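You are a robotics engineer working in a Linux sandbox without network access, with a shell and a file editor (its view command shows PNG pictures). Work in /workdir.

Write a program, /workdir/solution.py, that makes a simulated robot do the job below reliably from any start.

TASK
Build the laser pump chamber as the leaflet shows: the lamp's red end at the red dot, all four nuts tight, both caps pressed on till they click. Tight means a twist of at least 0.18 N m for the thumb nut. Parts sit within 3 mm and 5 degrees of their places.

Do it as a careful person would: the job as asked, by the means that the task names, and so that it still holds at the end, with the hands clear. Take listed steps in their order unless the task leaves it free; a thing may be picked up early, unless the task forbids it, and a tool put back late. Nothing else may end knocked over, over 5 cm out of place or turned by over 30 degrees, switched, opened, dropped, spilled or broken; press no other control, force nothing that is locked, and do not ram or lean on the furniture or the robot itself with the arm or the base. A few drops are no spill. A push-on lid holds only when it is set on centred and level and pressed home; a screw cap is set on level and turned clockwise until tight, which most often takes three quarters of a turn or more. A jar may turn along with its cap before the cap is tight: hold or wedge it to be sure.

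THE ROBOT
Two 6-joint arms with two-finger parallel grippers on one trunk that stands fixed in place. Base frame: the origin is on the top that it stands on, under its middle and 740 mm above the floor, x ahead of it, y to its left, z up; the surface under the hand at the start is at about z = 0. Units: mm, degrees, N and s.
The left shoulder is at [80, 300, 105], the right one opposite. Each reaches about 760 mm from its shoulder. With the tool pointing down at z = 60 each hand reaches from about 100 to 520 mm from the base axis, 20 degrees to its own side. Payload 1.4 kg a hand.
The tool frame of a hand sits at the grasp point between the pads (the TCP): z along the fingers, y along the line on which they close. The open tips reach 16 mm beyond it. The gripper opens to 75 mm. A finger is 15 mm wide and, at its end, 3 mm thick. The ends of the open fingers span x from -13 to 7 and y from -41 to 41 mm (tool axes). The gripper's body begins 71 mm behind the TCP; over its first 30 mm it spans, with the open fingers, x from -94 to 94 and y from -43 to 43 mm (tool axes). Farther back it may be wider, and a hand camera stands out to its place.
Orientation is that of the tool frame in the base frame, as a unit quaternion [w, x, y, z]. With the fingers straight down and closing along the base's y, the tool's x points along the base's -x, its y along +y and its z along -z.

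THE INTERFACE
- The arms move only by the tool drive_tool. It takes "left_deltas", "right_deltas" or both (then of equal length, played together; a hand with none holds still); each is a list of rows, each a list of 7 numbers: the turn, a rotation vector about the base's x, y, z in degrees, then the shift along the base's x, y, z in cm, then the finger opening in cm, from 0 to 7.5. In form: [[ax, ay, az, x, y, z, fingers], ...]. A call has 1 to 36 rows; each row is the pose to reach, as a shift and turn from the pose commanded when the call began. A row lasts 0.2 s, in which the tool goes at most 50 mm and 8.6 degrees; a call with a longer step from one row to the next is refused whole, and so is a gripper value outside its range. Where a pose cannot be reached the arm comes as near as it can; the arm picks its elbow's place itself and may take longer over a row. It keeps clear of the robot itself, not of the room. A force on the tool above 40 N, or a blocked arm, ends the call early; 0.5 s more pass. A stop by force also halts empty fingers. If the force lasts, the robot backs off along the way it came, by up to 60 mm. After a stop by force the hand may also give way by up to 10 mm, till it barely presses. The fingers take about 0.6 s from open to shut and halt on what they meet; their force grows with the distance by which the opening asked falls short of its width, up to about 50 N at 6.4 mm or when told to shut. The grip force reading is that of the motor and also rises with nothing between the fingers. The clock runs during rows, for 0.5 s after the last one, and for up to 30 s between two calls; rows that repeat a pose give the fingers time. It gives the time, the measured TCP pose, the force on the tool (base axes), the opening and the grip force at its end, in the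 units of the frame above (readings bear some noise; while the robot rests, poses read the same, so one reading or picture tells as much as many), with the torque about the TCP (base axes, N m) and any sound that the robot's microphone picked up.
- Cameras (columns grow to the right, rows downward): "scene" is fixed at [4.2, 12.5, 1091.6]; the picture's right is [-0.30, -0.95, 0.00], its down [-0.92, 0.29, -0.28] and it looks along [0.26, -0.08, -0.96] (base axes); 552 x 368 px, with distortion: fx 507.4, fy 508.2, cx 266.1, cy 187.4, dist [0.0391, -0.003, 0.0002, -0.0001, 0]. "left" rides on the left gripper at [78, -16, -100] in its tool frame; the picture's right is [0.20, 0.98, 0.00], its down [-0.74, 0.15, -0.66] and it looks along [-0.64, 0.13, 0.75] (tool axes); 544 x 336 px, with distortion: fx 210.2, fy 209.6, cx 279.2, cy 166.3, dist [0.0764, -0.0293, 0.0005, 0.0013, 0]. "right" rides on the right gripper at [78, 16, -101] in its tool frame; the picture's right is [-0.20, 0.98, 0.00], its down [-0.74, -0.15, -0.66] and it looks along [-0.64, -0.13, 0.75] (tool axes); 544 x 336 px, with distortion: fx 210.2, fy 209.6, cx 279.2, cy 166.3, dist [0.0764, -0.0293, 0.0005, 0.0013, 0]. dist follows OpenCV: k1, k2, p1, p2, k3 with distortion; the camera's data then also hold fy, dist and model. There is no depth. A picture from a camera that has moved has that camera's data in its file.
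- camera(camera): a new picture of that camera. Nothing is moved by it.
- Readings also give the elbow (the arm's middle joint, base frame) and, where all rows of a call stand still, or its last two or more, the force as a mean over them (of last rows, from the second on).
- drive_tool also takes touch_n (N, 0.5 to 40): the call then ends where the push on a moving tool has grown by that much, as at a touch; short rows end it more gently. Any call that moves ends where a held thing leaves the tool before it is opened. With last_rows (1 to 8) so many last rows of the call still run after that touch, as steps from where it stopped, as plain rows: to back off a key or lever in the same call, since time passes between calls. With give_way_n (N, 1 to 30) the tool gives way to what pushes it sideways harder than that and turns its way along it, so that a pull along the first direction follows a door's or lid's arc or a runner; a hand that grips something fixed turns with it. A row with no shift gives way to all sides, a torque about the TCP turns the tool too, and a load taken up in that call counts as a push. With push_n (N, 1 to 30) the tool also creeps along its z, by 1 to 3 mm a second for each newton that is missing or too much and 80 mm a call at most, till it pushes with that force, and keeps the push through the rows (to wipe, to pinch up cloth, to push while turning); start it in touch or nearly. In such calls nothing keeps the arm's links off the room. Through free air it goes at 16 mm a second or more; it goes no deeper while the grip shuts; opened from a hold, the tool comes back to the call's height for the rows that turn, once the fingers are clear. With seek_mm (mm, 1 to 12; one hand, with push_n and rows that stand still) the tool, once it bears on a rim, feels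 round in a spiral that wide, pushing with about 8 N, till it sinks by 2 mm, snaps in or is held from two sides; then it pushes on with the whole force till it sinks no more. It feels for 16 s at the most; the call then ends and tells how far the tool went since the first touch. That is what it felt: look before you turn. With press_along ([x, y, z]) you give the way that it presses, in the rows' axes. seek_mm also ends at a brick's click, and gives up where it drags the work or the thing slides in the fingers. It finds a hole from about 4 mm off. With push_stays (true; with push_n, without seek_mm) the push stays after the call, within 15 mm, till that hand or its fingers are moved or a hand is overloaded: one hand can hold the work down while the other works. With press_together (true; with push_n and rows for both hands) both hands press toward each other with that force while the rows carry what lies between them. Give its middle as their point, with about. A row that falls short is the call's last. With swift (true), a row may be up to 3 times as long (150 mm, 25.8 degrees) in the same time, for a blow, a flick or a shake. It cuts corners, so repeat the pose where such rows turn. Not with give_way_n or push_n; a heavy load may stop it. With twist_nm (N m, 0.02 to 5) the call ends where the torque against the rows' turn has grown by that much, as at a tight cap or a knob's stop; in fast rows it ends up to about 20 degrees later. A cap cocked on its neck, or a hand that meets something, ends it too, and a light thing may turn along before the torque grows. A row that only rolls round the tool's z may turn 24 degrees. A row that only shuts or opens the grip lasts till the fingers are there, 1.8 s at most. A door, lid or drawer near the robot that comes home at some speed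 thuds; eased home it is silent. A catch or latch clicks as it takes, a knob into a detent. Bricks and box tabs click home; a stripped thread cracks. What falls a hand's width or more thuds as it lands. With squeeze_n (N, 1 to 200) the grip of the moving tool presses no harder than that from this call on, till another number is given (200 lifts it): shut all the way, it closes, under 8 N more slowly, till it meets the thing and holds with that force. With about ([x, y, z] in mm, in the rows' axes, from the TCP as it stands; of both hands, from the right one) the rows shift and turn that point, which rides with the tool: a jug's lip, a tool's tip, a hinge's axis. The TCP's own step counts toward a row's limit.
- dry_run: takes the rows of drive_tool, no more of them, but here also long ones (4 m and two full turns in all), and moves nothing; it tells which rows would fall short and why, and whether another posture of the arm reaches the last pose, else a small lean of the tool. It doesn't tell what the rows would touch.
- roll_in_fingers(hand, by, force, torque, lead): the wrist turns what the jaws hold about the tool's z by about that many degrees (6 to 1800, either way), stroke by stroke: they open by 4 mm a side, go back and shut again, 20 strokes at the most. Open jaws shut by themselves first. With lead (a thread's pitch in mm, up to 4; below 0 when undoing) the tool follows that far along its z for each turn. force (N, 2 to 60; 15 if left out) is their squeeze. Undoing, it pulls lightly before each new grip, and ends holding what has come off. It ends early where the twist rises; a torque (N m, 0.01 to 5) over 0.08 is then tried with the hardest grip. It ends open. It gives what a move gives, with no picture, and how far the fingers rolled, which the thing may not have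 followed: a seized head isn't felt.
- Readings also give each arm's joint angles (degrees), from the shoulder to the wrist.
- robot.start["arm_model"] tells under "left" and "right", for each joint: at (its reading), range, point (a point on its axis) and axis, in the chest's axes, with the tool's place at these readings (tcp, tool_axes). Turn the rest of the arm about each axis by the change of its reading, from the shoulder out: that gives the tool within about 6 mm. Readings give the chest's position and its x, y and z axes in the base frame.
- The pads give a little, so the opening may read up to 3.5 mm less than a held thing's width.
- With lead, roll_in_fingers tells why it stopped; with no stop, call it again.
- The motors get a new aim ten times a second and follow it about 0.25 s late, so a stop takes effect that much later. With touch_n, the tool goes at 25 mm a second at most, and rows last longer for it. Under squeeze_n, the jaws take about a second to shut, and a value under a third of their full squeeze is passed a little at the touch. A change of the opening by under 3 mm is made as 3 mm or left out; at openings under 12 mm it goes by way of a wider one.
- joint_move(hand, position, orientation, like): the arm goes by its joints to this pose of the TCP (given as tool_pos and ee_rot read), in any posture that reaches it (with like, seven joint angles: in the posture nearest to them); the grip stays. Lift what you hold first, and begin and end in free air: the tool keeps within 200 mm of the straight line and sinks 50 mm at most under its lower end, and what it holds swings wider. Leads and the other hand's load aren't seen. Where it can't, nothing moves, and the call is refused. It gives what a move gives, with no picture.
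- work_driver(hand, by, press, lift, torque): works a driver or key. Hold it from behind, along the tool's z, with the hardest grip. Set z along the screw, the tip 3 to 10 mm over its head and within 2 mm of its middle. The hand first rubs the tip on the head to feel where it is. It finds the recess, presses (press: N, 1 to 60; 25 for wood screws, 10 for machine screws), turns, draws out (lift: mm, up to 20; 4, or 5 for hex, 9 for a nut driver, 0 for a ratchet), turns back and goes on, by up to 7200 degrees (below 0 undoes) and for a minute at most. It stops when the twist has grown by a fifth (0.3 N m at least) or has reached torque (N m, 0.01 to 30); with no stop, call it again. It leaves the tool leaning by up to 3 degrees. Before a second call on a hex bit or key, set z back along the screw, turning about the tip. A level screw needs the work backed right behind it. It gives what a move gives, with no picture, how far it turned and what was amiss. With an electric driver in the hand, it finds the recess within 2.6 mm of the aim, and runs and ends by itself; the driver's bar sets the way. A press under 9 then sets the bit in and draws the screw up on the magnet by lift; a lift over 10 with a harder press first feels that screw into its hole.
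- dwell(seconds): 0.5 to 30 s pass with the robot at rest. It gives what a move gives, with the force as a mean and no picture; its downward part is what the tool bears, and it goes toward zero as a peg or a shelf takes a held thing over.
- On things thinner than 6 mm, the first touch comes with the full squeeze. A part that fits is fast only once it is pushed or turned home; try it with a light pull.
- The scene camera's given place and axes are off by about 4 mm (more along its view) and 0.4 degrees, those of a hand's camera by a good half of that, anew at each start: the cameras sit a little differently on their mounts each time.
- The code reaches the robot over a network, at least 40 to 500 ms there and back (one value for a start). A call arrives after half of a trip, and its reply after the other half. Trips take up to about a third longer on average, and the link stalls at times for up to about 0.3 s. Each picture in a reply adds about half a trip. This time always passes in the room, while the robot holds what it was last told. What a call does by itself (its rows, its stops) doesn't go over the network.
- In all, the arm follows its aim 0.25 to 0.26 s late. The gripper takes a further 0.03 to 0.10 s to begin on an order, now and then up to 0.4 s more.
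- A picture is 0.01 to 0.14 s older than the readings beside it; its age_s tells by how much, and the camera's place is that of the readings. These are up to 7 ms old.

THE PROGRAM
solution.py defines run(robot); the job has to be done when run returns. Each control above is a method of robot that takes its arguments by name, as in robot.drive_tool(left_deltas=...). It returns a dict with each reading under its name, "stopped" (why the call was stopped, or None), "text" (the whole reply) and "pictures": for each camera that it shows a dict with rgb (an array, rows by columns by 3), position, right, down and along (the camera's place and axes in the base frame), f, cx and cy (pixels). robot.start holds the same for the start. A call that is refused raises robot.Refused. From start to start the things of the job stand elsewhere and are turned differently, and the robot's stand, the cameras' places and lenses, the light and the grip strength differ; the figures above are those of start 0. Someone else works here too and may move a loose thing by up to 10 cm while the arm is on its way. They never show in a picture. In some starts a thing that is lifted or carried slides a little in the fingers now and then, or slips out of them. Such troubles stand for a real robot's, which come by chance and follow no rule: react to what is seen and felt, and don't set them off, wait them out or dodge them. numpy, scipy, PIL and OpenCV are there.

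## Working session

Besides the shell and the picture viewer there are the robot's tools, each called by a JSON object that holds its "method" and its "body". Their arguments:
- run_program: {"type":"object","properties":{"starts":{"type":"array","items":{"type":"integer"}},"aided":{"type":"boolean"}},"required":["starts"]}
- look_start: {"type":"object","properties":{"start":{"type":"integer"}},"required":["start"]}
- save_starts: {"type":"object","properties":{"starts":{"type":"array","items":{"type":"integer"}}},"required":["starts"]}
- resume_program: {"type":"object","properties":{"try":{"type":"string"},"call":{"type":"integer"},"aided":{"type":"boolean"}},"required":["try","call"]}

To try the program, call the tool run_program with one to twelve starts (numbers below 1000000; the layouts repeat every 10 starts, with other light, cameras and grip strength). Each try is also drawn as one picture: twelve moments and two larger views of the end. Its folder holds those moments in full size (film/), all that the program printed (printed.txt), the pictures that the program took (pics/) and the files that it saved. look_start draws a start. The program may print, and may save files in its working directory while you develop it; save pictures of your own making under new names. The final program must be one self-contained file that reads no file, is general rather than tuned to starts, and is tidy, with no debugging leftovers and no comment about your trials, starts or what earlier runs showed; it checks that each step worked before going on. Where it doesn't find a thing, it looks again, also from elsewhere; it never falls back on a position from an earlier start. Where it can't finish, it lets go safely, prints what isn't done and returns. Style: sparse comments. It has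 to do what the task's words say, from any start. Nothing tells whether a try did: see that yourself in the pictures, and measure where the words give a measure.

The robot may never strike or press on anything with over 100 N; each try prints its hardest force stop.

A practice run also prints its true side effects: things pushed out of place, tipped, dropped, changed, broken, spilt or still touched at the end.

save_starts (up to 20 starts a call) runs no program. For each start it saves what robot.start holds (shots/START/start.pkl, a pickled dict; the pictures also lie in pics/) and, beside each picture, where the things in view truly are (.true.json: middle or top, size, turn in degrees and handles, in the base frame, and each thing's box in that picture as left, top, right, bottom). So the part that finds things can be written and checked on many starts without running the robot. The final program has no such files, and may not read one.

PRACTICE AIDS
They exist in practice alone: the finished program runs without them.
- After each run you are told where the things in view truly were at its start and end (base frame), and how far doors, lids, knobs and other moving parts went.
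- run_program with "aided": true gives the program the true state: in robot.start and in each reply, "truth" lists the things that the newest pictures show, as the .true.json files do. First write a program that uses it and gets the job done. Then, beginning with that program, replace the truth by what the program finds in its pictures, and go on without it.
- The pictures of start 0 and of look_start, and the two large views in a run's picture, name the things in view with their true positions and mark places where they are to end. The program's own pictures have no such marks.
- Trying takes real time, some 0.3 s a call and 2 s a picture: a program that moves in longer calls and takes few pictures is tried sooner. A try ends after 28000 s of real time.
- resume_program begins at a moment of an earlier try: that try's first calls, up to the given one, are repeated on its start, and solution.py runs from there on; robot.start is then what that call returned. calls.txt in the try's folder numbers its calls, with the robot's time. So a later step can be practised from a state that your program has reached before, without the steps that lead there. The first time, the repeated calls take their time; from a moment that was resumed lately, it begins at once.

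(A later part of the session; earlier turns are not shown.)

```bash
cd /workdir && cat dev/p1_geom.py
```

```text
"""Assembles the laser pump chamber with two arms, guided by their hand cameras.

Every part has an edge model that is fitted to the pictures. The base plate serves as the
reference from which the errors of the arms' own pose readings are learnt.
"""
import collections
import contextlib
import copy
import functools
import itertools
import math

import cv2
import numpy as np
from scipy.optimize import least_squares
from scipy.spatial import ConvexHull
from scipy.spatial.distance import cdist
from scipy.spatial.transform import Rotation

UP = np.array([0.0, 0.0, 1.0])
DOWN = np.diag([-1.0, 1.0, -1.0, 1.0])
RANDOM = np.random.default_rng(0)


# ---------------------------------------------------------------- frames

def frame(rot=np.eye(3), pos=(0, 0, 0)):
    m = np.eye(4)
    m[:3, :3], m[:3, 3] = rot, pos
    return m


def turn(degrees):
    return cv2.Rodrigues(np.radians(np.asarray(degrees, float)))[0]


def angles(rot):
    return Rotation.from_matrix(rot).as_rotvec(degrees=True)


def twist(x):
    return frame(turn(x[3:6]), x[:3])


def at(x, y, z=0.0, yaw=0.0):
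    return twist([x, y, z, 0, 0, yaw])


def nudge(m, x):
    """Shifts a frame by x[:3] and turns it about its own origin by x[3:], in the outer axes."""
    return frame(turn(x[3:6]) @ m[:3, :3], m[:3, 3] + x[:3])


def offset(a, b):
    """The nudge that takes frame a to frame b."""
    return np.concatenate([b[..., :3, 3] - a[..., :3, 3],
                           angles(b[..., :3, :3] @ a[..., :3, :3].swapaxes(-1, -2))], -1)


def raised(m, dz):
    return at(0, 0, dz) @ m


def tilt(m):
    return math.degrees(math.acos(np.clip(m[2, 2], -1, 1)))


def inv(m):
    return frame(m[:3, :3].T, -m[:3, :3].T @ m[:3, 3])


def apply(m, points):
    return np.asarray(points, float) @ m[:3, :3].T + m[:3, 3]


def unit(v):
    v = np.asarray(v, float)
    return v / np.maximum(np.linalg.norm(v, axis=-1, keepdims=True), 1e-9)


def norm(v):
    return float(np.linalg.norm(v))


def yaw_of(m):
    return math.degrees(math.atan2(-m[0, 1], m[1, 1]))


def corners(lo, hi):
    return np.array(list(itertools.product(*zip(lo, hi))), float)


def tool_pose(x, y, z, yaw=0.0, pitch=0.0):
    """Fingers down; yaw 0 closes along y, and pitch swings the tips away from the camera."""
    return at(x, y, z, yaw) @ twist([0, 0, 0, 0, -pitch, 0]) @ DOWN


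def fingertips(yaw, lean):
    """The tool pose that has the lowest edge of the fingertips at the origin."""
    return tool_pose(0, 0, 5.5 * abs(math.sin(math.radians(lean))), yaw, lean) @ at(0, 0, -16)


def over(tool, height):
    """Backs a tool pose off upwards, square to the line on which the fingers close."""
    return at(*height * unit(UP - tool[:3, 1] * tool[2, 1])) @ tool


# ---------------------------------------------------------------- shapes

class Shape:
    """Sampled edges for fitting, and convex solids for occlusion and clearance."""

    def __init__(self, step=3.0):
        self.step = step
        self.samples = np.zeros((0, 12))  # point, tangent, normals of the two faces
        self.tubes, self.solids = [], []
        self.corners = np.zeros((0, 3))

    def line(self, a, b, n1, n2, trim=1.0):
        a, b = np.array(a, float), np.array(b, float)
        length = norm(b - a)
        if length > 2 * trim + 0.2:
            n = max(1, round(length / self.step))
            ts = (trim + (length - 2 * trim) * (np.arange(n) + 0.5) / n) / length
            self.samples = np.vstack([self.samples] + [np.r_[a + (b - a) * t, unit(b - a), n1, n2] for t in ts])
        return self

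    def ring(self, centre, radius, n, axis=UP, rim=False):
        spokes = self.spokes(axis, n)
        rows = [np.r_[centre + radius * e, np.cross(axis, e), axis, e if rim else axis] for e in spokes]
        self.samples = np.vstack([self.samples] + rows)
        return self

    @staticmethod
    def spokes(axis, n):
        u = unit(np.cross(axis, [0.3, 0.5, 0.81]))
        t = np.arange(n) * 2 * math.pi / n
        return np.outer(np.cos(t), u) + np.outer(np.sin(t), np.cross(axis, u))

    def solid(self, points):
        points = np.array(points, float)
        self.solids.append((np.unique(ConvexHull(points).equations.round(4), axis=0), points))
        self.corners = np.vstack([self.corners, points])
        return self

    def block(self, lo, hi):
        return self.solid(corners(lo, hi))

    def cylinder(self, a, b, radius, ends=(True, True), n=20, opaque=True):
        a, b = np.array(a, float), np.array(b, float)
        axis = unit(b - a)
        for end, sign, shown in zip((a, b), (-1, 1), ends):
            if shown:
                self.ring(end, radius, n, sign * axis, rim=True)
        self.tubes.append((a + axis, b - axis, radius, max(2, round(norm(b - a) / self.step))))
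        if opaque:
            self.solid([end + radius * e for end in (a, b) for e in self.spokes(axis, 12)])
        return self

    def prism(self, profile, half, smooth=()):
        """Edges of an (x, z) profile, given anticlockwise, drawn out along y."""
        points = np.array([(x, 0, z) for x, z in profile], float)
        along = unit(np.roll(points, -1, 0) - points)
        normals = np.c_[along[:, 2], np.zeros(len(points)), -along[:, 0]]
        y = np.array([0, 1.0, 0])
        for i, p in enumerate(points):
            j = (i + 1) % len(points)
            if i not in smooth:
                self.line(p - half * y, p + half * y, normals[i - 1], normals[i])
            for s in (-1, 1):
                self.line(p + s * half * y, points[j] + s * half * y, normals[i], s * y,
                          0 if i in smooth or j in smooth else 1)
        return self

    def box(self, x, y, z0, z1):
        return self.prism([(-x, z0), (x, z0), (x, z1), (-x, z1)], y).block((-x, -y, z0), (x, y, z1))

    def edges(self, eye):
        """Points and tangents of the edges that can be seen from eye."""
        s = self.samples
        to_eye = unit(eye - s[:, :3])
        less, more = np.sort([(to_eye * s[:, 6:9]).sum(1), (to_eye * s[:, 9:]).sum(1)], 0)
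        s = s[(more > 0) & ((less < 0) | (less > 0.12))]  # of a face seen edge-on, the outline alone shows
        points, tangents = [s[:, :3]], [s[:, 3:6]]
        for a, b, radius, n in self.tubes:
            axis = unit(b - a)
            out = eye - a - axis * ((eye - a) @ axis)
            k = radius / max(norm(out), 1e-6)
            for side in (-1, 1) if k < 0.9 else ():
                rim = radius * (unit(out) * k + side * np.cross(axis, unit(out)) * math.sqrt(1 - k * k))
                points.append(a + rim + np.outer((np.arange(n) + 0.5) / n, b - a))
                tangents.append(np.tile(axis, (n, 1)))
        points, tangents = np.vstack(points), np.vstack(tangents)
        seen = ~self.hides(eye, points, -0.35)
        return points[seen], tangents[seen]

    def hides(self, eye, points, grow):
        hidden = np.zeros(len(points), bool)
        for planes, _ in self.solids:
            rate = (points - eye) @ planes[:, :3].T
            t = (grow - planes[:, :3] @ eye - planes[:, 3]) / np.where(np.abs(rate) < 1e-9, 1e-9, rate)
            enter, leave = np.where(rate < 0, t, 0).max(1), np.where(rate >= 0, t, 1).min(1)
            hidden |= np.maximum(enter, 0) < np.minimum(leave, 1)
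        return hidden


# Base frame: the middle of the plate's top. Parts stand on their origin; tubes lie through theirs.
PLATE, STUD_TOP, THREAD_FOOT, PORT_TOP = 20.2, 59.2, 46.6, 14.0
STUDS = [(36, -54), (-36, 54), (36, 54), (-36, -54)]
SPOTS = {'blue': (30, 107, 0), 'orange': (30, -107, 0), 'red': (-13, -107, 0)}


def base_shape():
    s = Shape(4).block((-54.5, -124.5, -PLATE), (54.5, 124.5, -1.25))
    for e in (-1, 1):
        s.line((54.5 * e, -124.5, -1.25), (54.5 * e, 124.5, -1.25), (e, 0, 0), UP)
        s.line((-54.5, 124.5 * e, -1.25), (54.5, 124.5 * e, -1.25), (0, e, 0), UP)
        s.ring((30, 107 * e, 0), 13.85, 28).ring((44, 85 * e, 0), 1.65, 8)
        s.cylinder((30, 107 * e, 0), (30, 107 * e, 13.8), 3.9, (False, True), 12)
    for x, y in STUDS:
        s.cylinder((x, y, 0), (x, y, STUD_TOP - 1), 2.95, (False, False))
        s.ring((x, y, STUD_TOP), 1.9, 10, rim=True)
    return s.ring(SPOTS['red'], 7.87, 24)


def bar_shape(height, notched_top):
    level, sign = (height, -1) if notched_top else (0, 1)
    notches = [(c - 6.5 * math.cos(t), level + sign * 6.5 * math.sin(t))
               for c in (-13, 13) for t in np.linspace(0, math.pi, 7)]
    if notched_top:
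        profile, first = [(-46, 0), (46, 0), (46, height)] + notches[::-1] + [(-46, height)], 4
    else:
        profile, first = [(-46, 0)] + notches + [(46, 0), (46, height), (-46, height)], 2
    s = Shape(2.5).prism(profile, 9, [first + i + j for i in (0, 7) for j in range(5)])
    s.block((-46, -9, 0 if notched_top else 6.5), (46, 9, height - 6.5 if notched_top else height))
    for a, b in ((-46, -19.5), (-6.5, 6.5), (19.5, 46)):
        s.block((a, -9, 0), (b, 9, height))
    for x in (-36, 36):
        s.ring((x, 0, height), 3.5, 14).ring((x, 0, 0), 3.5, 14, -UP)
    return s


def cover_shape():
    s = Shape(3).box(48, 66, 0, 7.8).box(6.6, 21.6, 7.8, 25.3)
    for x, y in STUDS:
        s.ring((x, y, 7.8), 3.7, 14)
    for e in (-1, 1):
        label = [(22 * e, -30.1, 7.8), (34.1 * e, -30.1, 7.8), (34.1 * e, 30.1, 7.8), (22 * e, 30.1, 7.8)]
        for i in range(4):
            s.line(label[i - 1], label[i], UP, UP)
    return s


def flat_shape():
    trough = [(20.7 * t, 8.7 + 5.4 * t * t) for t in np.linspace(1, -1, 7)]
    s = Shape(3).prism([(-27, 0), (27, 0), (27, 10), (20.7, 10)] + trough + [(-20.7, 10), (-27, 10)], 44, range(5, 10))
    for e in (-1, 1):
        s.block((20.7 * e, -44, 0), (27 * e, 44, 10))
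        s.solid([(x * e, y, z) for x, z in ((0, 0), (0, 8.2), (20.7, 13), (20.7, 0)) for y in (-44, 44)])
    return s


def arch_shape():
    inner = [(-21.4, 0), (-21.4, 14), (-18.4, 21.2), (-11.3, 24.2)]
    outer = [(27, 0), (27, 26.7), (23.6, 30.4)]
    profile = inner + [(-x, z) for x, z in inner[::-1]] + outer + [(-x, z) for x, z in outer[::-1]]
    s = Shape(3).prism(profile, 43.7, range(1, 7))
    s.solid([(x * e, y, z) for e in (-1, 1) for x, z in [(27, 24.2)] + outer[1:] for y in (-44, 44)])
    return s.block((21.4, -44, 0), (27, 44, 24.2)).block((-21.4, -44, 0), (-27, 44, 24.2))


def tube_shape(half, core):
    s = Shape(5)
    for e in (-1, 1):
        s.cylinder((0, 64.7 * e, 0), (0, half * e, 0), 8.45, n=36)
        s.cylinder((0, 42.6 * e, 0), (0, 64.7 * e, 0), 5.95, (True, False), 36)
    return s.cylinder((0, -42.6, 0), (0, 42.6, 0), core, (False, False))


def nut_shape():
    s = Shape(2).cylinder((0, 0, 4.7), (0, 0, 13.5), 12.85, n=28).cylinder((0, 0, 0), (0, 0, 4.7), 6.5, (False, False))
    s.solid([z * UP + radius * e for z, radius in ((13, 13.2), (15, 12.3)) for e in s.spokes(UP, 12)])
    s.ring((0, 0, 0), 6.5, 20, -UP).ring((0, 0, 0), 3.1, 16, -UP)
    return s.ring((0, 0, 15), 12, 28).ring((0, 0, 15), 3.1, 16)


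def cap_shape():
    return Shape(2).cylinder((0, 0, 0.2), (0, 0, 21.3), 8.85, n=24).ring((0, 0, 0.2), 5.3, 18, -UP)


def finger_edges(gap):
    """The outline of both fingers as a hand camera sees it while they are wide open."""
    s = Shape(2.5)
    outline = [(6.27, 23.26, -48.98), (6.45, 7.49, -11.45), (6.13, 2.88, 15.8), (6.38, 0.1, 15.78), None,
               (1.72, 0.26, 16.42), (-4.62, 0.1, 15.94), (-17.46, 0.14, 1.88), (-47.9, 2.2, -31.5)]
    for e in (-1, 1):
        for a, b in zip(outline, outline[1:]):
            if a and b:
                s.line(*((np.array([a, b]) + [0, gap / 2, 0]) * [1, e, 1]), (1, 0, 0), (1, 0, 0), 0.8)
    return s


def hand_solids(gap):
    """Convex pieces of the gripper, in the tool frame."""
    levels = [(16.2, -4.8, 3), (-10, -28.5, 7.5), (-52, -66, 25.5), (-71, -66, 25.5)]
    pieces = [[(x, e * (gap / 2 + y), z) for z, back, thick in pair for x in (back, 6.8) for y in (0, thick)]
              for e in (-1, 1) for pair in zip(levels, levels[1:])]
    pieces.append(corners((-80, -56, -68), (14, 56, -130)))
    return np.array(pieces, float)


def cloud(pieces, spacing):
    """Points all over the faces of six-sided pieces, each given by its corners."""
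    points = []
    for piece in np.reshape(pieces, (-1, 2, 2, 2, 3)):
        counts = [2 + int(np.linalg.norm(np.diff(piece, axis=i), axis=-1).max() / spacing) for i in range(3)]
        u, v, w = (g.reshape(-1, 1) for g in np.meshgrid(*(np.linspace(0, 1, n) for n in counts)))
        weights = np.hstack([a * b * c for a in (1 - u, u) for b in (1 - v, v) for c in (1 - w, w)])
        points.append(weights[(weights == 0).any(1)] @ piece.reshape(8, 3))
    return np.vstack(points)


@functools.lru_cache(None)
def hand_points(gap):
    front = [corners((-94, -56, -67), (14, 56, -70)), corners((14, -42, -72), (104, 42, -75))]
    behind = [corners((-94, -56, -85), (14, 56, -130)), corners((14, -42, -90), (104, 42, -130)),
              corners((-84, -40, -150), (-4, 40, -200))]
    return np.vstack([cloud(hand_solids(gap)[:-1], 6), cloud(front, 7), cloud(behind, 25)])


# ---------------------------------------------------------------- parts

BROAD = 50  # a broader part is turned end over end


class Kind:
    """What is known of a sort of part.

    patches: boxes inside it, each of one colour. grips: where the fingertips go, the hand's yaw and the width.
    catches: heights over its seat at which it may catch. axis: the one that it is round about.
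    span: how far from its middle it can be held. depth: how far it has yet to go once it is set on its seat.
    rolls: the turns about its length in which it may come to lie after a fall.
    """

    def __init__(self, name, shape, patches, grips, catches, axis=None, two_way=True, squeeze=45, span=0, depth=0,
                 rolls=(90, 180)):
        self.name, self.shape, self.grips, self.catches = name, shape, grips, catches
        self.axis, self.squeeze, self.entry, self.span, self.depth = axis, squeeze, catches[0], span, depth
        self.patches = [(colour, corners(lo, hi)) for colour, lo, hi in patches]
        self.spins = [at(0, 0, 0, a) for a in range(0, 360, 15 if axis == 2 else 180 if two_way else 360)]
        self.points = cloud([corners(shape.corners.min(0), shape.corners.max(0))], 8)
        self.middle, self.size = self.points.mean(0), np.ptp(self.points, axis=0)
        lies = [np.eye(4)] + [frame(turn([a, 0, 0])) @ at(0, 0, 0, 90 * (self.size[1] > 30)) for a in rolls]
        self.lies = [at(0, 0, 20)] * (axis == 1) + [raised(m, -apply(m, self.points)[:, 2].min()) for m in lies]

    def is_toppled(self, pose):
        return self.axis != 1 and tilt(pose) > 50

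    def patches_at(self, pose):
        if self.axis is not None or not self.is_toppled(pose):
            return self.patches
        up, half = pose[2, :3].round(), self.size / 2 - 1
        return [(self.patches[0][0], self.middle + 0.8 * up * half + corners(-half, half) * (1 - 0.8 * np.abs(up)))]

    def lie_of(self, pose):
        """The same pose on a level table: the one of its ways to lie that is nearest."""
        return max((lie @ spin for lie in self.lies[self.axis == 1:] for spin in self.spins),
                   key=lambda m: m[2, :3] @ pose[2, :3])

    def handles(self, lie):
        """Frames for the fingertips on a part that lies on the table, best first, and the width along their y."""
        x, y, z = apply(lie, self.middle)
        length, breadth, _ = np.ptp(apply(lie, self.shape.corners), axis=0).round()
        spins = self.spins if abs(lie[2, 2]) > 0.5 else self.spins[:1]
        slides = sorted(set(np.linspace(-self.span, self.span, 7)), key=abs)
        if not self.is_toppled(lie):
            ways = {(point[2] + lie[2, 3], yaw, width) for point, yaw, width in self.grips}
        elif breadth > BROAD:
            ways, slides = [(z - 3, 0, breadth)], [5 - self.span]
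        else:
            ways = [(z + 1, 0, breadth)] * (len(spins) <= 2) + [(z - 3, 90, length)] * (self.axis == 2)
        for height, yaw, width in ways:
            yield np.array([at(x, y, height + rise, yaw) @ spin @ at(slide, 0)
                            for rise in (0, 3, 6)[:2 + int(z > 10)] for slide in slides for spin in spins]), width

    def align(self, pose, like):
        """Of all the frames that describe this pose, the one nearest to another."""
        poses = [pose @ spin for spin in self.spins]
        if self.axis is not None:
            i, j = (self.axis + 1) % 3, (self.axis + 2) % 3
            for k, m in enumerate(poses):
                r = m[:3, :3].T @ like[:3, :3]
                spin = math.degrees(math.atan2(r[j, i] - r[i, j], r[i, i] + r[j, j]))
                poses[k] = m @ frame(turn(spin * np.eye(3)[self.axis]))
        return min(poses, key=lambda m: norm(offset(m, like)[3:]))


SADDLE = Kind('saddle', bar_shape(24, True), [('white', (-45, -8, 20), (45, 8, 24))],
              [((x, 0, 7), 0, 18) for x in (0, -20, 20)], (STUD_TOP, THREAD_FOOT), span=38)
CLAMP = Kind('clamp', bar_shape(18, False), [('black', (-45, -8, 3), (45, 8, 17))],
             [((39, 0, 4), 0, 18), ((37, 0, 4), 0, 18)], (STUD_TOP - 24, THREAD_FOOT - 24), span=38)
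FLAT = Kind('flat reflector', flat_shape(), [('gold', (-26, -43, 2), (26, 43, 10))],
            [((0, y, 3.5), 90, 54) for y in (0, 8, 16, -8, -16)], (24,), span=34, rolls=(180,))
ARCH = Kind('arched reflector', arch_shape(), [('gold', (-26, -43, 20), (26, 43, 28))],
            [((0, y, 14), 90, 54) for y in (0, 8, -8)], (21, 14), span=34)
ROD = Kind('laser rod', tube_shape(76, 3.3),
           [('pink', (-3, -41, 0), (3, 41, 0))] + [('gold', (-7, 66 * e, -2), (7, 75 * e, 2)) for e in (-1, 1)],
           [((0, y, -5), 90, 10) for y in (0, 10, -10)], (8,), axis=1, squeeze=20, span=54, rolls=())
LAMP = Kind('lamp', tube_shape(86, 5),
            [('red', (-7, -85, -2), (7, -66, 2))] + [('grey', (-5, 44 * e, -1), (5, 64 * e, 1)) for e in (-1, 1)],
            [((0, y, -5), 90, 10) for y in (0, 10, -10)], (8,), axis=1, two_way=False, squeeze=20, span=54, rolls=())
COVER = Kind('cover', cover_shape(), [('green', (-47, -65, 2), (47, 65, 8))],
             [((0, 0, 11), 0, 44), ((0, 0, 11), 90, 14)], (STUD_TOP - 42, THREAD_FOOT - 42), rolls=())
NUT = Kind('thumb nut', nut_shape(), [('gold', (-10, -10, 6), (10, 10, 14))], [((0, 0, 3), 0, 26)], (STUD_TOP - 50,),
           axis=2, depth=5)
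CAPS = {colour: Kind(colour + ' cap', cap_shape(), [(colour, (-7, -7, 2), (7, 7, 21))], [((0, 0, 6), 0, 18)],
                     (PORT_TOP,), axis=2, depth=4) for colour in ('blue', 'orange')}
BASE = base_shape()
REST = Shape().block((-23, -65, -20), (23, 65, -14)).block((-23, 48, -20), (23, 65, 0)).block((-23, -65, -20), (23, -48, 0))
```

```bash
cd /workdir && cp -r dev dev_bak10 && grep -n "laser rod" runs/031_start99/notes.txt | head -20; cat n.sh; for r in runs/031_start*; do echo $r; grep -E "PLACED (laser rod|lamp)" $r/notes.txt | cut -c1-170; done
```

```text
11:#51 world [333.2 -1.3 20.2] [539.0 -218.5 0.0 539.0 217.5 0.0] [('arched reflector', [471.0, 316.0, 1.0], 51), ('orange cap', [497.0, 119.0, -1.0], 0), ('saddle', [357.0, -173.0, -1.0], 0), ('saddle', [213.0, -220.0, -1.0], 168), ('thumb nut', [450.0, 46.0, -0.0], 0), ('flat reflector', [461.0, 192.0, -1.0], 59), ('thumb nut', [433.0, -90.0, 0.0], 0), ('thumb nut', [493.0, -33.0, 0.0], 0), ('blue cap', [355.0, 163.0, -0.0], 0), ('thumb nut', [485.0, -79.0, 0.0], 0), ('cover', [453.0, -293.0, -5.0], 4), ('clamp', [280.0, -342.0, -2.0], 172), ('laser rod', [352.0, 280.0, 16.0], 3), ('clamp', [235.0, -140.0, -1.0], 169), ('lamp', [301.0, 277.0, 16.0], 5)]
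57:#123 plan laser rod 3.07 left 16 0.15 [0.0 0.0 11.0] -86.88 -90.28 [346.2 -1.4 54.7] 0.00
58:#126 refit laser rod 0.68 0.90 0.83 [-2.5 -0.4 1.8 -0.0 -0.0 0.5] Terr[2.5 -0.3 -2.1]y-86t6
59:#129 refit laser rod 0.63 0.93 0.81 [-0.0 0.1 0.2 0.1 0.0 -0.1] Terr[2.5 -0.2 -2.0]y-86t6
61:#134 hold laser rod 0.62 [-1.0 -0.0 -0.5 -0.0 -1.6 0.1] 9.40 Terr[2.4 -1.2 -1.0]y-86t6
63:#138 hold laser rod 0.78 [0.3 -0.0 -0.4 0.0 -0.8 -0.1] 9.40 Terr[0.2 -1.4 0.3]y-89t6
67:#143 hold laser rod 0.75 [-0.0 -0.3 -0.1 -0.0 1.5 0.1] 9.40 Terr[0.3 -1.9 -0.1]y-90t7
69:#147 refit laser rod 0.71 0.73 0.95 [0.5 -2.6 1.4 0.5 -0.0 -0.3] Terr[0.4 -2.0 -0.7]y-90t7
70:#147 PLACED laser rod 0.71 [0.5 -2.6 1.4 0.5 -0.0 -0.3] T[346.0 -2.0 46.0]y-90t7
#!/bin/bash
# n.sh RUN A B [width]
awk -F'[# ]' -v a=$2 -v b=$3 '$2>=a&&$2<=b' $(ls -d /workdir/runs/$1* | head -1)/notes.txt | grep -v "   loose" | cut -c1-${4:-140}
runs/031_start100
#162 PLACED laser rod 0.64 [0.7 -0.4 -2.8 1.0 0.0 0.5] T[346.0 0.0 44.0]y90t8
#184 PLACED lamp 0.59 [-0.4 1.1 -2.3 -0.8 0.0 -0.0] T[319.0 2.0 44.0]y-90t9
runs/031_start85
#150 PLACED laser rod 0.65 [1.1 -0.7 -1.3 -1.0 -0.0 -0.1] T[347.0 -50.0 44.0]y90t8
#171 PLACED lamp 0.52 [0.1 0.7 -2.5 -0.6 0.0 -0.1] T[320.0 -48.0 44.0]y-90t9
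runs/031_start90
#145 PLACED laser rod 0.57 [0.7 -0.5 0.6 -0.3 0.0 0.0] T[347.0 -1.0 44.0]y90t9
#167 PLACED lamp 0.50 [0.4 -1.8 -2.8 -1.0 -0.0 -0.2] T[320.0 -1.0 44.0]y-90t24
runs/031_start91
#130 PLACED laser rod 0.71 [0.3 2.3 0.0 0.4 -0.0 0.1] T[347.0 -48.0 44.0]y-90t9
#151 PLACED lamp 0.68 [0.4 1.6 -0.0 0.7 -0.0 -0.2] T[320.0 -49.0 44.0]y-90t9
runs/031_start92
#135 PLACED laser rod 0.64 [0.2 0.8 -2.0 0.3 -0.0 -0.0] T[346.0 -50.0 44.0]y-90t9
#158 PLACED lamp 0.68 [0.2 -1.0 -1.7 1.2 0.0 0.2] T[320.0 -52.0 44.0]y-90t9
runs/031_start93
#151 PLACED laser rod 0.71 [0.5 0.5 0.4 -0.3 0.0 -0.1] T[347.0 0.0 44.0]y-90t9
#174 PLACED lamp 0.68 [0.1 1.5 -0.2 0.5 -0.0 -0.2] T[320.0 1.0 44.0]y-90t9
runs/031_start94
#146 PLACED laser rod 0.65 [1.1 0.0 -2.6 -0.3 -0.0 -0.1] T[347.0 -49.0 44.0]y90t9
#166 PLACED lamp 0.59 [0.1 0.1 -2.6 -0.6 -0.0 -0.5] T[320.0 -49.0 44.0]y-90t9
runs/031_start95
#154 PLACED laser rod 0.68 [0.8 0.1 0.3 0.1 0.0 0.0] T[347.0 -50.0 44.0]y90t8
#175 PLACED lamp 0.55 [0.8 0.1 -2.2 -0.5 -0.0 -0.1] T[320.0 -49.0 44.0]y-90t9
runs/031_start96
#137 PLACED laser rod 0.67 [0.7 1.0 0.2 0.4 0.0 -0.1] T[347.0 0.0 44.0]y-90t9
#159 PLACED lamp 0.64 [0.2 0.7 -2.9 -0.7 -0.0 0.0] T[320.0 1.0 44.0]y-89t9
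runs/031_start97
#133 PLACED laser rod 0.60 [0.7 0.7 0.3 0.5 -0.0 0.0] T[347.0 0.0 44.0]y-90t9
#155 PLACED lamp 0.57 [0.6 1.5 0.6 0.7 0.0 -0.2] T[321.0 1.0 44.0]y-90t9
runs/031_start98
#146 PLACED laser rod 0.62 [0.4 0.2 -0.4 -0.6 0.0 0.3] T[346.0 0.0 44.0]y90t9
#167 PLACED lamp 0.57 [0.0 0.9 -2.3 -1.0 0.0 0.1] T[320.0 2.0 44.0]y-90t9
runs/031_start99
#147 PLACED laser rod 0.71 [0.5 -2.6 1.4 0.5 -0.0 -0.3] T[346.0 -2.0 46.0]y-90t7
#170 PLACED lamp 0.63 [-0.3 0.9 -1.5 -0.3 -0.0 0.2] T[320.0 1.0 44.0]y-90t9
```

```bash
cd /workdir && cat dev/ed.py && cat dev/x7.py && cat dev/devrun.py && cat sol.sh && cat dev/mv.py
```

```text
def sub(f,a,b,n=1):
    s=open(f).read();assert a in s,(f,a);open(f,'w').write(s.replace(a,b,n))
def between(f,a,b,new):
    s=open(f).read();i=s.index(a);j=s.index(b,i) if b else len(s);open(f,'w').write(s[:i]+new+s[j:])
p1,p2,p3,p4,p5,p6=['/workdir/dev/'+x+'.py' for x in('p1_geom','p2_vis','p3_kin','p4_arm','p5_world','p6_job')]
# recovery test: let go of some parts on their way
DROPPED=set();RNG=[None]
_place,_play=Job.place,Arm.play
def place(self,arm,seat,tool):
    if RNG[0] is None:RNG[0]=np.random.default_rng(int(abs(self.robot.start['left_tool_pos'][0])*1000+77+abs(self.robot.start['right_tool_pos'][2])*10))
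    if seat.name not in DROPPED:
        DROPPED.add(seat.name)
        if RNG[0].random()<0.55:arm.cut=RNG[0].random()**1.2
    _place(self,arm,seat,tool)
def play(self,path,*a,**k):
    f=getattr(self,'cut',None)
    if f is None or len(path)<6:return _play(self,path,*a,**k)
    self.cut=None;_play(self,path[:2+int(f*(len(path)-2))],*a,**k)
    kind,self.kind=self.kind,None;where=self.pose@self.held
    note('DROP',kind.name,f,where[:3,3]);self.grip(self.gap+4)
    raise Retry(f'test drop',(kind,where),fell=True)
Job.place,Arm.play=place,play
_survey=Job.survey
def survey(self):
    _survey(self)
    for s in [s for s in self.table.seats if s.kind is NUT][1:]:s.fast=True
Job.survey=survey
"""dev wrapper: loads the pieces, logs every call for offline replay"""
import sys,glob,pickle,time,os,traceback,numpy as np,cv2
sys.path.insert(0,'/workdir/dev');sys.path.insert(0,'/workdir')
import types
MOD=sys.modules['job']=types.ModuleType('job');G=MOD.__dict__;N=[0];N0=[0];SAVE=[None]
np.set_printoptions(suppress=True,linewidth=220,precision=2)
def fmt(a):
    if isinstance(a,(float,np.floating)):return f'{a:.2f}'
    if isinstance(a,np.ndarray):return '['+' '.join(f'{x:.1f}' for x in a.ravel())+']'
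    if isinstance(a,tuple):return '('+' '.join(fmt(x) for x in a)+')'
    return str(a)
LOG=[]
def note(*a):LOG.append(f'#{N[0]} '+' '.join(fmt(x) for x in a))
def draw(v,items,sc=2):
    im=cv2.resize(v.image.clip(0,255).astype(np.uint8),None,fx=sc,fy=sc,interpolation=cv2.INTER_CUBIC)
    for i,p,px,n in v.outlines(items):
        if 1:
            e,w=v.snap(px,n,2)
            for a,ee,ww in zip(px,e,w):
                c=(0,255,0) if ww>.4 and abs(ee)<.6 else (255,0,0) if ww>.4 else (0,120,255)
                cv2.circle(im,tuple(int(t) for t in ((a+.5)*sc-.5).round()),1,c,-1)
    return im[::-1,::-1,::-1]
SHOT=[None]
def shot(v,items):
    if SHOT[0]:cv2.imwrite(f'{SHOT[0]}/{N[0]:04d}_{len(os.listdir(SHOT[0]))}.jpg',draw(v,items))
class P(pickle.Pickler):
    def persistent_id(s,o):
        if isinstance(o,G['Kind']):return o.name
        if isinstance(o,(Rec,Replay)):return 'robot'
def checkpoint(job):
    note('CHECKPOINT');job._rs=(G['RANDOM'].bit_generator.state,G.get('RNG'),G.get('DROPPED'))
    if SAVE[0]:P(open(f'{SAVE[0]}/state_{N[0]}.pkl','wb')).dump(job)
def restore(path,robot):
    kinds={k.name:k for k in list(G.values())+list(G['CAPS'].values()) if isinstance(k,G['Kind'])};kinds['robot']=robot
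    u=type('U',(pickle.Unpickler,),{'persistent_load':lambda s,n:kinds[n]})(open(path,'rb'))
    N[0]=N0[0]=int(path.split('_')[-1][:-4]);job=u.load()
    if hasattr(job,'_rs'):
        G['RANDOM'].bit_generator.state=job._rs[0]
        if job._rs[1] and 'RNG' in G:G['RNG'],G['DROPPED']=job._rs[1:]
    def rest():
        for seat in job.table.seats:
            if not seat.fast:
                G['checkpoint'](job)
                if not job.install(seat):return
    G['Job'].build=lambda self:rest()
    if 'patch' in G:G['patch'](job)
    return job
def go(robot,state):
    if state:restore(state,robot).work()
    else:G['run'](robot)
LAST=[None]
NAMES={'saddle':'saddle','clamp':'clamp','flat reflector':'flat','arched reflector':'arched','laser rod':'laser rod','lamp':'lamp','cover':'cover','thumb nut':'thumb nut','blue cap':'blue port','orange cap':'orange port'}
def truth(view,kind,pose):
    T=[t for t in (LAST[0] or []) if NAMES[kind.name] in t['name']]
    if not T:return ''
    p=(view.pose@[0,0,110,1])[:3] if pose is None else (pose@np.r_[(kind.points.min(0)+kind.points.max(0))/2,1])[:3]
    t=min(T,key=lambda t:np.linalg.norm(t['centre']-p))
    return 'T'+(fmt(np.array(t['centre'])) if pose is None else 'err'+fmt(p-t['centre']))+f"y{t['yaw']:.0f}t{t['tilt']}"
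G.update(fmt=fmt,truth=truth,checkpoint=checkpoint,note=note,shot=shot,print=lambda *a:(note('PRINT',*a),print(*a)))
def load(extra=None):
    for f in sorted(glob.glob('/workdir/dev/p[0-9]_*.py'))+([extra] if extra else []):exec(compile(open(f).read(),f,'exec'),G)
class Rec:
    def __init__(s,r):
        s.r=r;s.start=r.start;s.Refused=r.Refused;s.f=open('log.pkl','wb');pickle.dump(dict(r.start),s.f)
    def __getattr__(s,name):
        def call(**k):
            N[0]+=1
            try:o=getattr(s.r,name)(**k)
            except s.Refused as e:pickle.dump((name,k,str(e)),s.f);note('REFUSED',e);raise
            pickle.dump((name,k,dict(o)),s.f);s.f.flush();LAST[0]=o.get('truth');open('notes.txt','w').write('\n'.join(LOG)+'\n');return o
        return call
def read(d):
    f=open(d+'/log.pkl','rb');st=pickle.load(f);L=[]
    try:
        while 1:L.append(pickle.load(f))
    except EOFError:pass
    return st,L
class End(BaseException):pass
class Replay:
    class Refused(Exception):pass
    def __init__(s,d,upto=1e9):s.start,s.L=read(d);s.upto=upto
    def __getattr__(s,name):
        def call(**k):
            i=N[0]-N0[0]
            if i>=len(s.L) or N[0]>=s.upto or s.L[i][0]!=name:raise End()
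            o=s.L[i][2];N[0]+=1
            if isinstance(o,str):raise s.Refused(o)
            LAST[0]=o.get('truth')
            return o
        return call
def main(robot,extra=None,state=None):
    if extra:open('extra.py','w').write(open(extra).read())
    load(extra);t=time.process_time();SAVE[0]='.'
    if state:state=glob.glob('/workdir/runs/%s*/state_%d.pkl'%state)[0];open('from.txt','w').write(state)
    try:go(Rec(robot),state)
    except Exception:note(traceback.format_exc());print(traceback.format_exc()[-600:])
    finally:note('cpu',time.process_time()-t);open('notes.txt','w').write('\n'.join(LOG)+'\n')
if __name__=='__main__':
    load(sys.argv[1]+'/extra.py' if os.path.exists(sys.argv[1]+'/extra.py') else None);os.system('rm -rf /tmp/shots;mkdir -p /tmp/shots');SHOT[0]='/tmp/shots'
    d=sys.argv[1];state=open(d+'/from.txt').read() if os.path.exists(d+'/from.txt') else None
    R=Replay(d,int(sys.argv[2]) if len(sys.argv)>2 else 1e9)
    if len(sys.argv)>3:
        n0=int(state.split('_')[-1][:-4]) if state else 0
        c=[n for n in sorted(int(f.split('_')[-1][:-4]) for f in glob.glob(d+'/state_*.pkl')) if n<int(sys.argv[3])]
        if c:state=f'{d}/state_{c[-1]}.pkl';R.L=R.L[c[-1]-n0:]
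    try:go(R,state)
    except End:pass
    finally:open('/tmp/notes.txt','w').write('\n'.join(LOG)+'\n')
#!/bin/bash
# sol.sh [run call [extra]] : write the dev stub
cd /workdir
echo "import sys;sys.path.insert(0,'/workdir/dev')
import devrun" > solution.py
if [ -z "$1" ]; then echo "def run(robot):devrun.main(robot)" >> solution.py
else echo "def run(robot):devrun.main(robot,${3:-None},('$1',$2))" >> solution.py; fi
# offline: plans for the saved fallen cases
import sys;sys.path.insert(0,'/workdir/dev')
from ffe import *
Job.is_open=lambda *a:True
def show(job,kind,pose,tag):
    tb=job.table;t=time.time();devrun.LOG.clear()
    seat=next(s for s in tb.seats if s.kind is kind and s.found is None)
    direct=[] if kind.is_toppled(pose) else list(job.plans(kind,pose,tb.base@seat.local))
    p=job.plan_move(kind,pose,0)
    print(tag,kind.name[:6],pose[:3,3].round(),f'tilt{tilt(pose):.0f} direct',len(direct),f'{min([d.cost for d in direct],default=0):.0f}','|',devrun.LOG[-1][3:].replace(kind.name,'') if p else 'NO MOVE',[k.name for k,_ in tb.neighbours(kind,pose)],f'{time.time()-t:.0f}s')
if __name__=='__main__':
  for f in sys.argv[1:]:
    job,views,kind,spot,T=case(f);tb=job.table
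    pose=tb.find_fallen(views,kind,spot);show(job,kind,pose,f[7:-4])
```

```bash
cd /workdir && for r in runs/029_* runs/030_* runs/031_*; do awk -v r=${r#runs/} '/ plan /{p=$0} /  lies/{if(w){print r, "|", substr(l,1,60), "|", substr(p,1,125), "|", substr(s,index(s,"["),60), "|", substr($0,index($0,"["),75); w=0}; l=$0} /set down/{w=1; s=$0}' $r/notes.txt; done | grep -v "thumb nut" | sed 's/  */ /g' | cut -c1-290
```

```text
029_start61 | #247 lies [443.7 22.7 7.9] 18.19 Terr[-0.0 0.1 -0.6]y-43t1 | #249 plan arched reflector 2.46 left 16 21.68 [-0.0 -37.3 30.8] -43.21 -0.00 [440.0 300.0 30.8] 12.00 | [-0.4 -0.4 0.7 -0.0 0.3 -0.1] [0.1 -0.1 2.2] | [477.4 301.4 -2.8] 0.55 Terr[-0.8 0.4 -2.6]y1t0
029_start61 | #657 lies [484.1 35.6 9.0] 89.95 Terr[-0.4 0.2 -0.0]y-76t9 | #659 plan orange cap 2.68 left 16 24.99 [-6.8 17.8 10.8] -77.08 -0.00 [410.0 300.0 26.7] 25.00 | [0.1 -1.3 1.3 -0.0 0.3 -0.2] [-3.0 1.2 4.3] | [420.4 312.8 8.1] 90.33 Terr[-1.4 1.1 -0.9]y0t90
029_start61 | #681 lies [420.4 312.8 8.1] 90.33 Terr[-1.4 1.1 -0.9]y0t90 | #683 plan orange cap 1.39 left 16 12.01 [-3.3 17.8 10.8] 0.97 30.00 [380.0 330.0 22.9] 64.61 | [0.5 1.9 3.1 1.0 0.4 0.5] [-0.2 -0.5 2.0] | [385.7 323.3 -1.8] 0.09 Terr[-1.3 1.3 -2.1]y25t0
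029_start62 | #120 lies [178.6 -260.2 0.2] 0.14 Terr[-0.4 1.8 0.2]y-89t0 | #152 plan saddle 1.32 right 16 14.04 [-29.2 -0.0 23.9] 0.26 -0.00 [260.0 -270.0 23.9] 14.00 | [1.4 0.3 1.4 0.1 -0.6 0.0] [2.5 0.6 5.5] | [230.6 -270.5 -2.5] 0.63 Terr[1.6 1.6 -2.5]y-89t0
029_start64 | #59 lies [218.9 -204.7 0.6] 0.08 Terr[-2.1 -0.8 0.6]y-102t | #93 plan saddle 10.20 right 16 0.28 [0.0 17.0 12.0] 9.95 -0.00 [200.0 -120.0 22.2] 64.00 | [0.5 -1.0 0.8 -1.0 -0.2 -0.3] [1.3 0.1 -1.2] | [197.4 -117.9 1.1] 0.63 Terr[0.5 0.0 1.1]y-88t0
029_start66 | #67 lies [209.1 -214.4 -2.4] 0.20 Terr[-0.9 -2.4 -2.4]y-12 | #95 plan saddle 4.69 right 16 0.19 [0.0 17.0 12.0] 1.79 60.00 [260.0 -180.0 22.2] 64.00 | [-4.0 -0.7 -1.9 1.4 1.9 -1.3] [-0.1 -0.8 3.3] | [277.8 -190.4 8.9] 89.01 Terr[1.3 -2.2 0.1]y-28t90
029_start66 | #116 lies [277.8 -190.4 8.9] 89.01 Terr[1.3 -2.2 0.1]y-28t | #119 plan saddle 4.38 right 16 0.99 [-0.0 17.0 12.0] 61.25 60.00 [260.0 -180.0 22.2] 64.00 | [-4.3 0.3 -1.8 1.6 2.5 -1.1] [1.1 -3.1 2.9] | [273.8 -187.3 0.4] 0.32 Terr[0.8 -1.3 0.4]y-28t0
029_start66 | #164 lies [290.5 -152.9 22.1] 98.44 Terr[2.1 -1.9 0.3]y90t | #188 plan saddle 5.63 right 16 8.75 [2.8 17.7 12.0] 53.83 60.00 [260.0 -180.0 28.6] 64.42 | [-0.9 -0.7 3.9 0.2 0.4 -0.4] [0.0 0.2 1.8] | [266.1 -189.5 0.6] 0.82 Terr[1.0 -1.4 0.6]y-27t0
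029_start67 | #356 lies [386.5 -358.5 -2.3] 0.08 Terr[1.5 -5.5 -2.3]y-11 | #406 plan clamp 3.42 right 16 1.08 [0.0 17.0 9.0] 2.63 -0.00 [260.0 -180.0 21.0] 64.00 | [0.6 -2.1 2.3 -1.7 -0.6 0.3] [-0.2 -0.1 2.4] | [258.2 -172.3 1.4] 0.17 Terr[0.2 -2.3 1.4]y92t0
029_start67 | #678 lies [451.8 139.3 21.0] 179.58 Terr[0.7 -2.8 -0.7]y48 | #680 plan blue cap 2.35 left 16 0.42 [0.0 -0.0 -6.2] 15.00 15.00 [470.0 240.0 21.0] 64.00 | [-0.4 0.5 3.3 0.3 -0.1 0.2] [-0.2 0.5 1.2] | [471.7 246.2 8.1] 90.28 Terr[2.4 -3.2 -1.0]y15t90
029_start67 | #702 lies [471.7 246.2 8.1] 90.28 Terr[2.4 -3.2 -1.0]y15t9 | #704 plan blue cap 2.57 left 16 0.28 [0.0 17.0 10.8] 14.48 30.00 [470.0 360.0 21.0] 64.00 | [0.7 0.4 1.1 0.8 0.1 -0.2] [-0.9 0.3 2.8] | [471.9 356.7 -1.1] 0.50 Terr[1.9 -3.3 -1.4]y-12t0
029_start68 | #78 lies [344.9 23.8 31.5] 89.70 Terr[6.3 0.3 -0.5]y44t90 | #80 plan saddle 13.13 left 16 0.30 [0.0 17.0 12.0] -17.54 30.00 [200.0 -60.0 22.2] 64.00 | [-1.0 0.7 2.6 1.0 0.5 -0.2] [0.8 -0.4 0.1] | [205.0 -69.3 9.5] 89.99 Terr[3.9 3.2 0.5]y-59t90
029_start68 | #103 lies [205.0 -69.3 9.5] 89.99 Terr[3.9 3.2 0.5]y-59t90 | #117 plan saddle 11.75 left 16 0.13 [0.0 17.0 12.0] 29.32 30.00 [200.0 -60.0 22.2] 64.00 | [-0.9 2.7 2.8 1.2 0.5 0.0] [-0.5 0.4 1.8] | [207.5 -74.0 9.8] 90.21 Terr[3.4 3.5 0.8]y-59t90
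029_start68 | #138 lies [207.5 -74.0 9.8] 90.21 Terr[3.4 3.5 0.8]y-59t90 | #152 plan saddle 12.30 left 16 0.59 [-0.0 17.0 12.0] 29.44 30.00 [200.0 -90.0 22.2] 64.00 | [0.1 1.7 2.3 1.4 0.4 -0.0] [-1.0 0.4 1.5] | [207.7 -103.3 9.3] 90.13 Terr[2.7 2.3 0.2]y-59t90
029_start68 | #175 lies [207.7 -103.3 9.3] 90.13 Terr[2.7 2.3 0.2]y-59t9 | #190 plan saddle 14.35 left 16 0.14 [0.0 17.0 12.0] -150.34 -120.00 [260.0 -180.0 22.2] 64.00 | [-1.7 0.4 1.2 1.1 0.9 -0.8] [0.0 0.0 1.8] | [264.7 -180.5 -0.7] 0.37 Terr[1.7 1.5 -0.7]y-30t0
030_start84 | #66 lies [219.9 -204.9 -0.6] 0.07 Terr[-1.1 -0.9 -0.6]y-10 | #95 plan saddle 13.72 right 16 0.62 [-0.0 17.0 12.0] -2.47 90.00 [230.0 -150.0 22.2] 64.00 | [-2.2 0.5 0.6 -0.6 2.4 0.6] [-0.3 0.0 3.4] | [245.4 -156.0 9.1] 90.06 Terr[0.4 -0.2 0.1]y-1t90
030_start84 | #147 lies [220.0 -115.1 9.6] 89.49 Terr[0.4 0.4 0.7]y52t90 | #152 plan saddle 12.74 right 16 0.57 [0.0 17.0 12.0] 142.05 90.00 [230.0 -150.0 22.2] 64.00 | [-2.6 -1.5 0.2 -0.8 2.3 0.9] [-0.9 0.6 2.8] | [245.9 -152.7 9.5] 89.70 Terr[-0.1 -0.1 0.6]y3t90
030_start84 | #173 lies [245.9 -152.7 9.5] 89.70 Terr[-0.1 -0.1 0.6]y3t9 | #179 plan saddle 15.07 right 16 0.34 [-38.0 17.0 12.0] -86.90 -30.00 [200.0 90.0 22.2] 64.00 | [-0.7 -2.3 1.5 -1.2 0.4 0.1] [-0.1 -0.6 1.9] | [175.4 121.5 9.0] 89.85 Terr[1.5 -0.1 0.1]y60t90
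030_start84 | #201 lies [175.4 121.5 9.0] 89.85 Terr[1.5 -0.1 0.1]y60t90 | #206 plan saddle 16.59 left 16 0.17 [0.0 17.0 12.0] -30.45 -90.00 [230.0 0.0 22.2] 64.00 | [-1.8 2.8 -0.6 0.4 2.0 0.2] [-0.8 0.1 2.8] | [233.3 0.4 1.3] 1.47 Terr[0.6 0.3 1.3]y1t0
030_start85 | #258 lies [336.1 -51.0 32.5] 3.86 Terr[0.2 -1.0 -0.3]y-91t | #299 plan clamp 0.40 right 16 0.11 [-0.0 0.0 20.0] 7.37 -0.00 [260.0 -300.0 20.0] 0.00 | [-1.1 -0.2 1.7 -0.0 0.2 0.2] [-0.8 0.2 7.6] | [260.2 -299.2 -1.1] 0.50 Terr[0.2 -0.1 -1.1]y-91t0
030_start85 | #321 lies [260.2 -299.2 -1.1] 0.50 Terr[0.2 -0.1 -1.1]y-91 | #333 plan clamp 0.04 right 16 0.50 [-0.0 0.0 20.0] -0.81 -0.00 [260.0 -300.0 20.0] 0.00 | [-0.4 0.1 2.0 0.1 -0.0 -0.1] [0.8 0.5 7.5] | [259.7 -301.2 -0.7] 0.72 Terr[0.7 -1.1 -0.7]y-90t0
030_start85 | #355 lies [259.7 -301.2 -0.7] 0.72 Terr[0.7 -1.1 -0.7]y-90 | #367 plan clamp 0.03 right 16 0.72 [0.0 0.0 20.0] -0.05 -0.00 [260.0 -300.0 20.0] 0.00 | [-0.3 -0.3 0.9 -0.1 -0.0 -0.3] [0.1 -1.1 8.0] | [259.2 -300.8 -0.2] 0.78 Terr[0.2 -0.7 -0.2]y-90t0
030_start85 | #388 lies [259.2 -300.8 -0.2] 0.78 Terr[0.2 -0.7 -0.2]y-90 | #400 plan clamp 0.03 right 16 0.78 [0.0 0.0 20.0] -0.06 -0.00 [260.0 -300.0 20.0] 0.00 | [-0.4 0.4 0.9 0.0 -0.2 0.1] [0.2 -1.3 7.7] | [259.6 -301.1 -0.9] 0.50 Terr[-0.4 -1.0 -0.9]y-90t0
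030_start85 | #420 lies [259.6 -301.1 -0.9] 0.50 Terr[-0.4 -1.0 -0.9]y-9 | #432 plan clamp 0.04 right 16 0.50 [0.0 0.0 20.0] -0.27 -0.00 [260.0 -300.0 20.0] 0.00 | [0.5 -0.3 2.3 -0.1 -0.0 -0.2] [-0.8 0.5 4.2] | [258.7 -299.5 -1.0] 0.75 Terr[-0.3 0.6 -1.0]y-90t0
030_start85 | #452 lies [258.7 -299.5 -1.0] 0.75 Terr[-0.3 0.6 -1.0]y-90 | #464 plan clamp 0.04 right 16 0.75 [0.0 -0.0 20.0] -0.02 -0.00 [260.0 -300.0 20.0] 0.00 | [0.8 0.1 2.6 -0.1 -0.3 -0.2] [1.0 -0.6 7.3] | [258.9 -300.3 -1.3] 0.59 Terr[-0.1 -0.2 -1.3]y-90t0
030_start85 | #484 lies [258.9 -300.3 -1.3] 0.59 Terr[-0.1 -0.2 -1.3]y-9 | #505 plan clamp 0.04 right 16 0.59 [0.0 -0.0 20.0] 0.10 -0.00 [260.0 -300.0 20.0] 0.00 | [0.9 -0.4 2.2 0.0 -0.2 -0.1] [0.3 0.6 7.7] | [258.8 -300.5 0.7] 1.65 Terr[0.8 -1.2 0.7]y-90t0
030_start85 | #527 lies [258.8 -300.5 0.7] 1.65 Terr[0.8 -1.2 0.7]y-90t0 | #537 plan clamp 0.03 right 16 1.65 [0.0 0.0 20.0] -0.11 -0.00 [260.0 -300.0 20.0] 0.00 | [-0.5 0.3 2.2 0.0 -0.2 0.1] [0.9 -0.5 6.0] | [259.9 -301.0 0.1] 0.86 Terr[0.9 -0.8 0.1]y-90t0
030_start85 | #559 lies [259.9 -301.0 0.1] 0.86 Terr[0.9 -0.8 0.1]y-90t0 | #569 plan clamp 0.02 right 16 0.86 [0.0 0.0 20.0] -0.01 -0.00 [260.0 -300.0 20.0] 0.00 | [0.0 0.2 1.5 -0.1 0.0 -0.2] [0.0 0.6 6.5] | [259.3 -299.8 -0.8] 0.60 Terr[0.3 0.2 -0.8]y-91t0
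030_start85 | #590 lies [259.3 -299.8 -0.8] 0.60 Terr[0.3 0.2 -0.8]y-91t | #600 plan clamp 0.03 right 16 0.60 [0.0 -0.0 20.0] -0.53 -0.00 [260.0 -300.0 20.0] 0.00 | [-0.9 -0.1 0.5 -0.3 -0.2 -0.2] [0.0 -0.7 7.7] | [259.6 -299.7 -0.3] 0.69 Terr[0.6 0.4 -0.3]y-90t0
030_start85 | #620 lies [259.6 -299.7 -0.3] 0.69 Terr[0.6 0.4 -0.3]y-90t | #630 plan clamp 0.03 right 16 0.69 [-0.0 0.0 20.0] -0.10 -0.00 [260.0 -300.0 20.0] 0.00 | [-0.3 -0.1 2.3 0.0 -0.0 0.0] [0.1 0.0 6.8] | [259.4 -300.3 -0.9] 1.01 Terr[0.5 -0.1 -0.9]y-90t0
030_start85 | #651 lies [259.4 -300.3 -0.9] 1.01 Terr[0.5 -0.1 -0.9]y-90 | #661 plan clamp 0.03 right 16 1.01 [0.0 0.0 20.0] 0.17 -0.00 [260.0 -300.0 20.0] 0.00 | [-0.8 0.0 2.2 -0.1 -0.0 -0.0] [-1.0 -0.7 5.5] | [259.9 -300.9 -0.4] 0.36 Terr[-0.1 0.2 -0.4]y-90t0
030_start85 | #682 lies [259.9 -300.9 -0.4] 0.36 Terr[-0.1 0.2 -0.4]y-90 | #692 plan clamp 0.63 right 16 0.36 [-0.0 0.0 20.0] -0.24 -0.00 [320.0 -300.0 20.0] 0.00 | [-0.7 -0.0 2.7 0.0 0.1 -0.0] [1.3 -0.5 4.3] | [319.7 -300.2 -1.0] 0.41 Terr[0.7 -0.2 -1.0]y-90t0
030_start89 | #97 lies [328.7 15.3 32.4] 90.02 Terr[-0.8 0.2 0.4]y72t90 | #100 plan saddle 12.59 right 16 0.06 [12.7 17.0 12.0] 147.42 -0.00 [260.0 -210.0 22.2] 64.00 | [-0.3 -1.0 4.9 -0.7 -0.2 0.6] [-1.8 0.5 1.6] | [272.7 -197.5 8.0] 90.75 Terr[-0.1 -0.5 -1.2]y89t90
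030_start89 | #122 lies [272.7 -197.5 8.0] 90.75 Terr[-0.1 -0.5 -1.2]y89 | #124 plan saddle 3.12 right 16 0.82 [-0.0 17.0 12.0] -1.04 -0.00 [260.0 -180.0 22.2] 64.00 | [-0.2 -1.8 3.0 -1.0 -0.4 0.4] [-0.9 0.1 3.3] | [262.1 -175.1 -0.3] 0.29 Terr[0.1 -0.2 -0.3]y89t0
031_start96 | | #228 plan clamp 0.70 right 16 0.24 [0.0 0.0 20.0] 18.84 -0.00 [320.0 -300.0 20.0] 0.00 | [-1.2 -0.1 3.7 -0.0 0.1 0.1] [1.6 -0.6 4.8] | [320.0 -301.2 -0.9] 1.38 Terr[0.0 -2.0 -0.9]y-90t0
```

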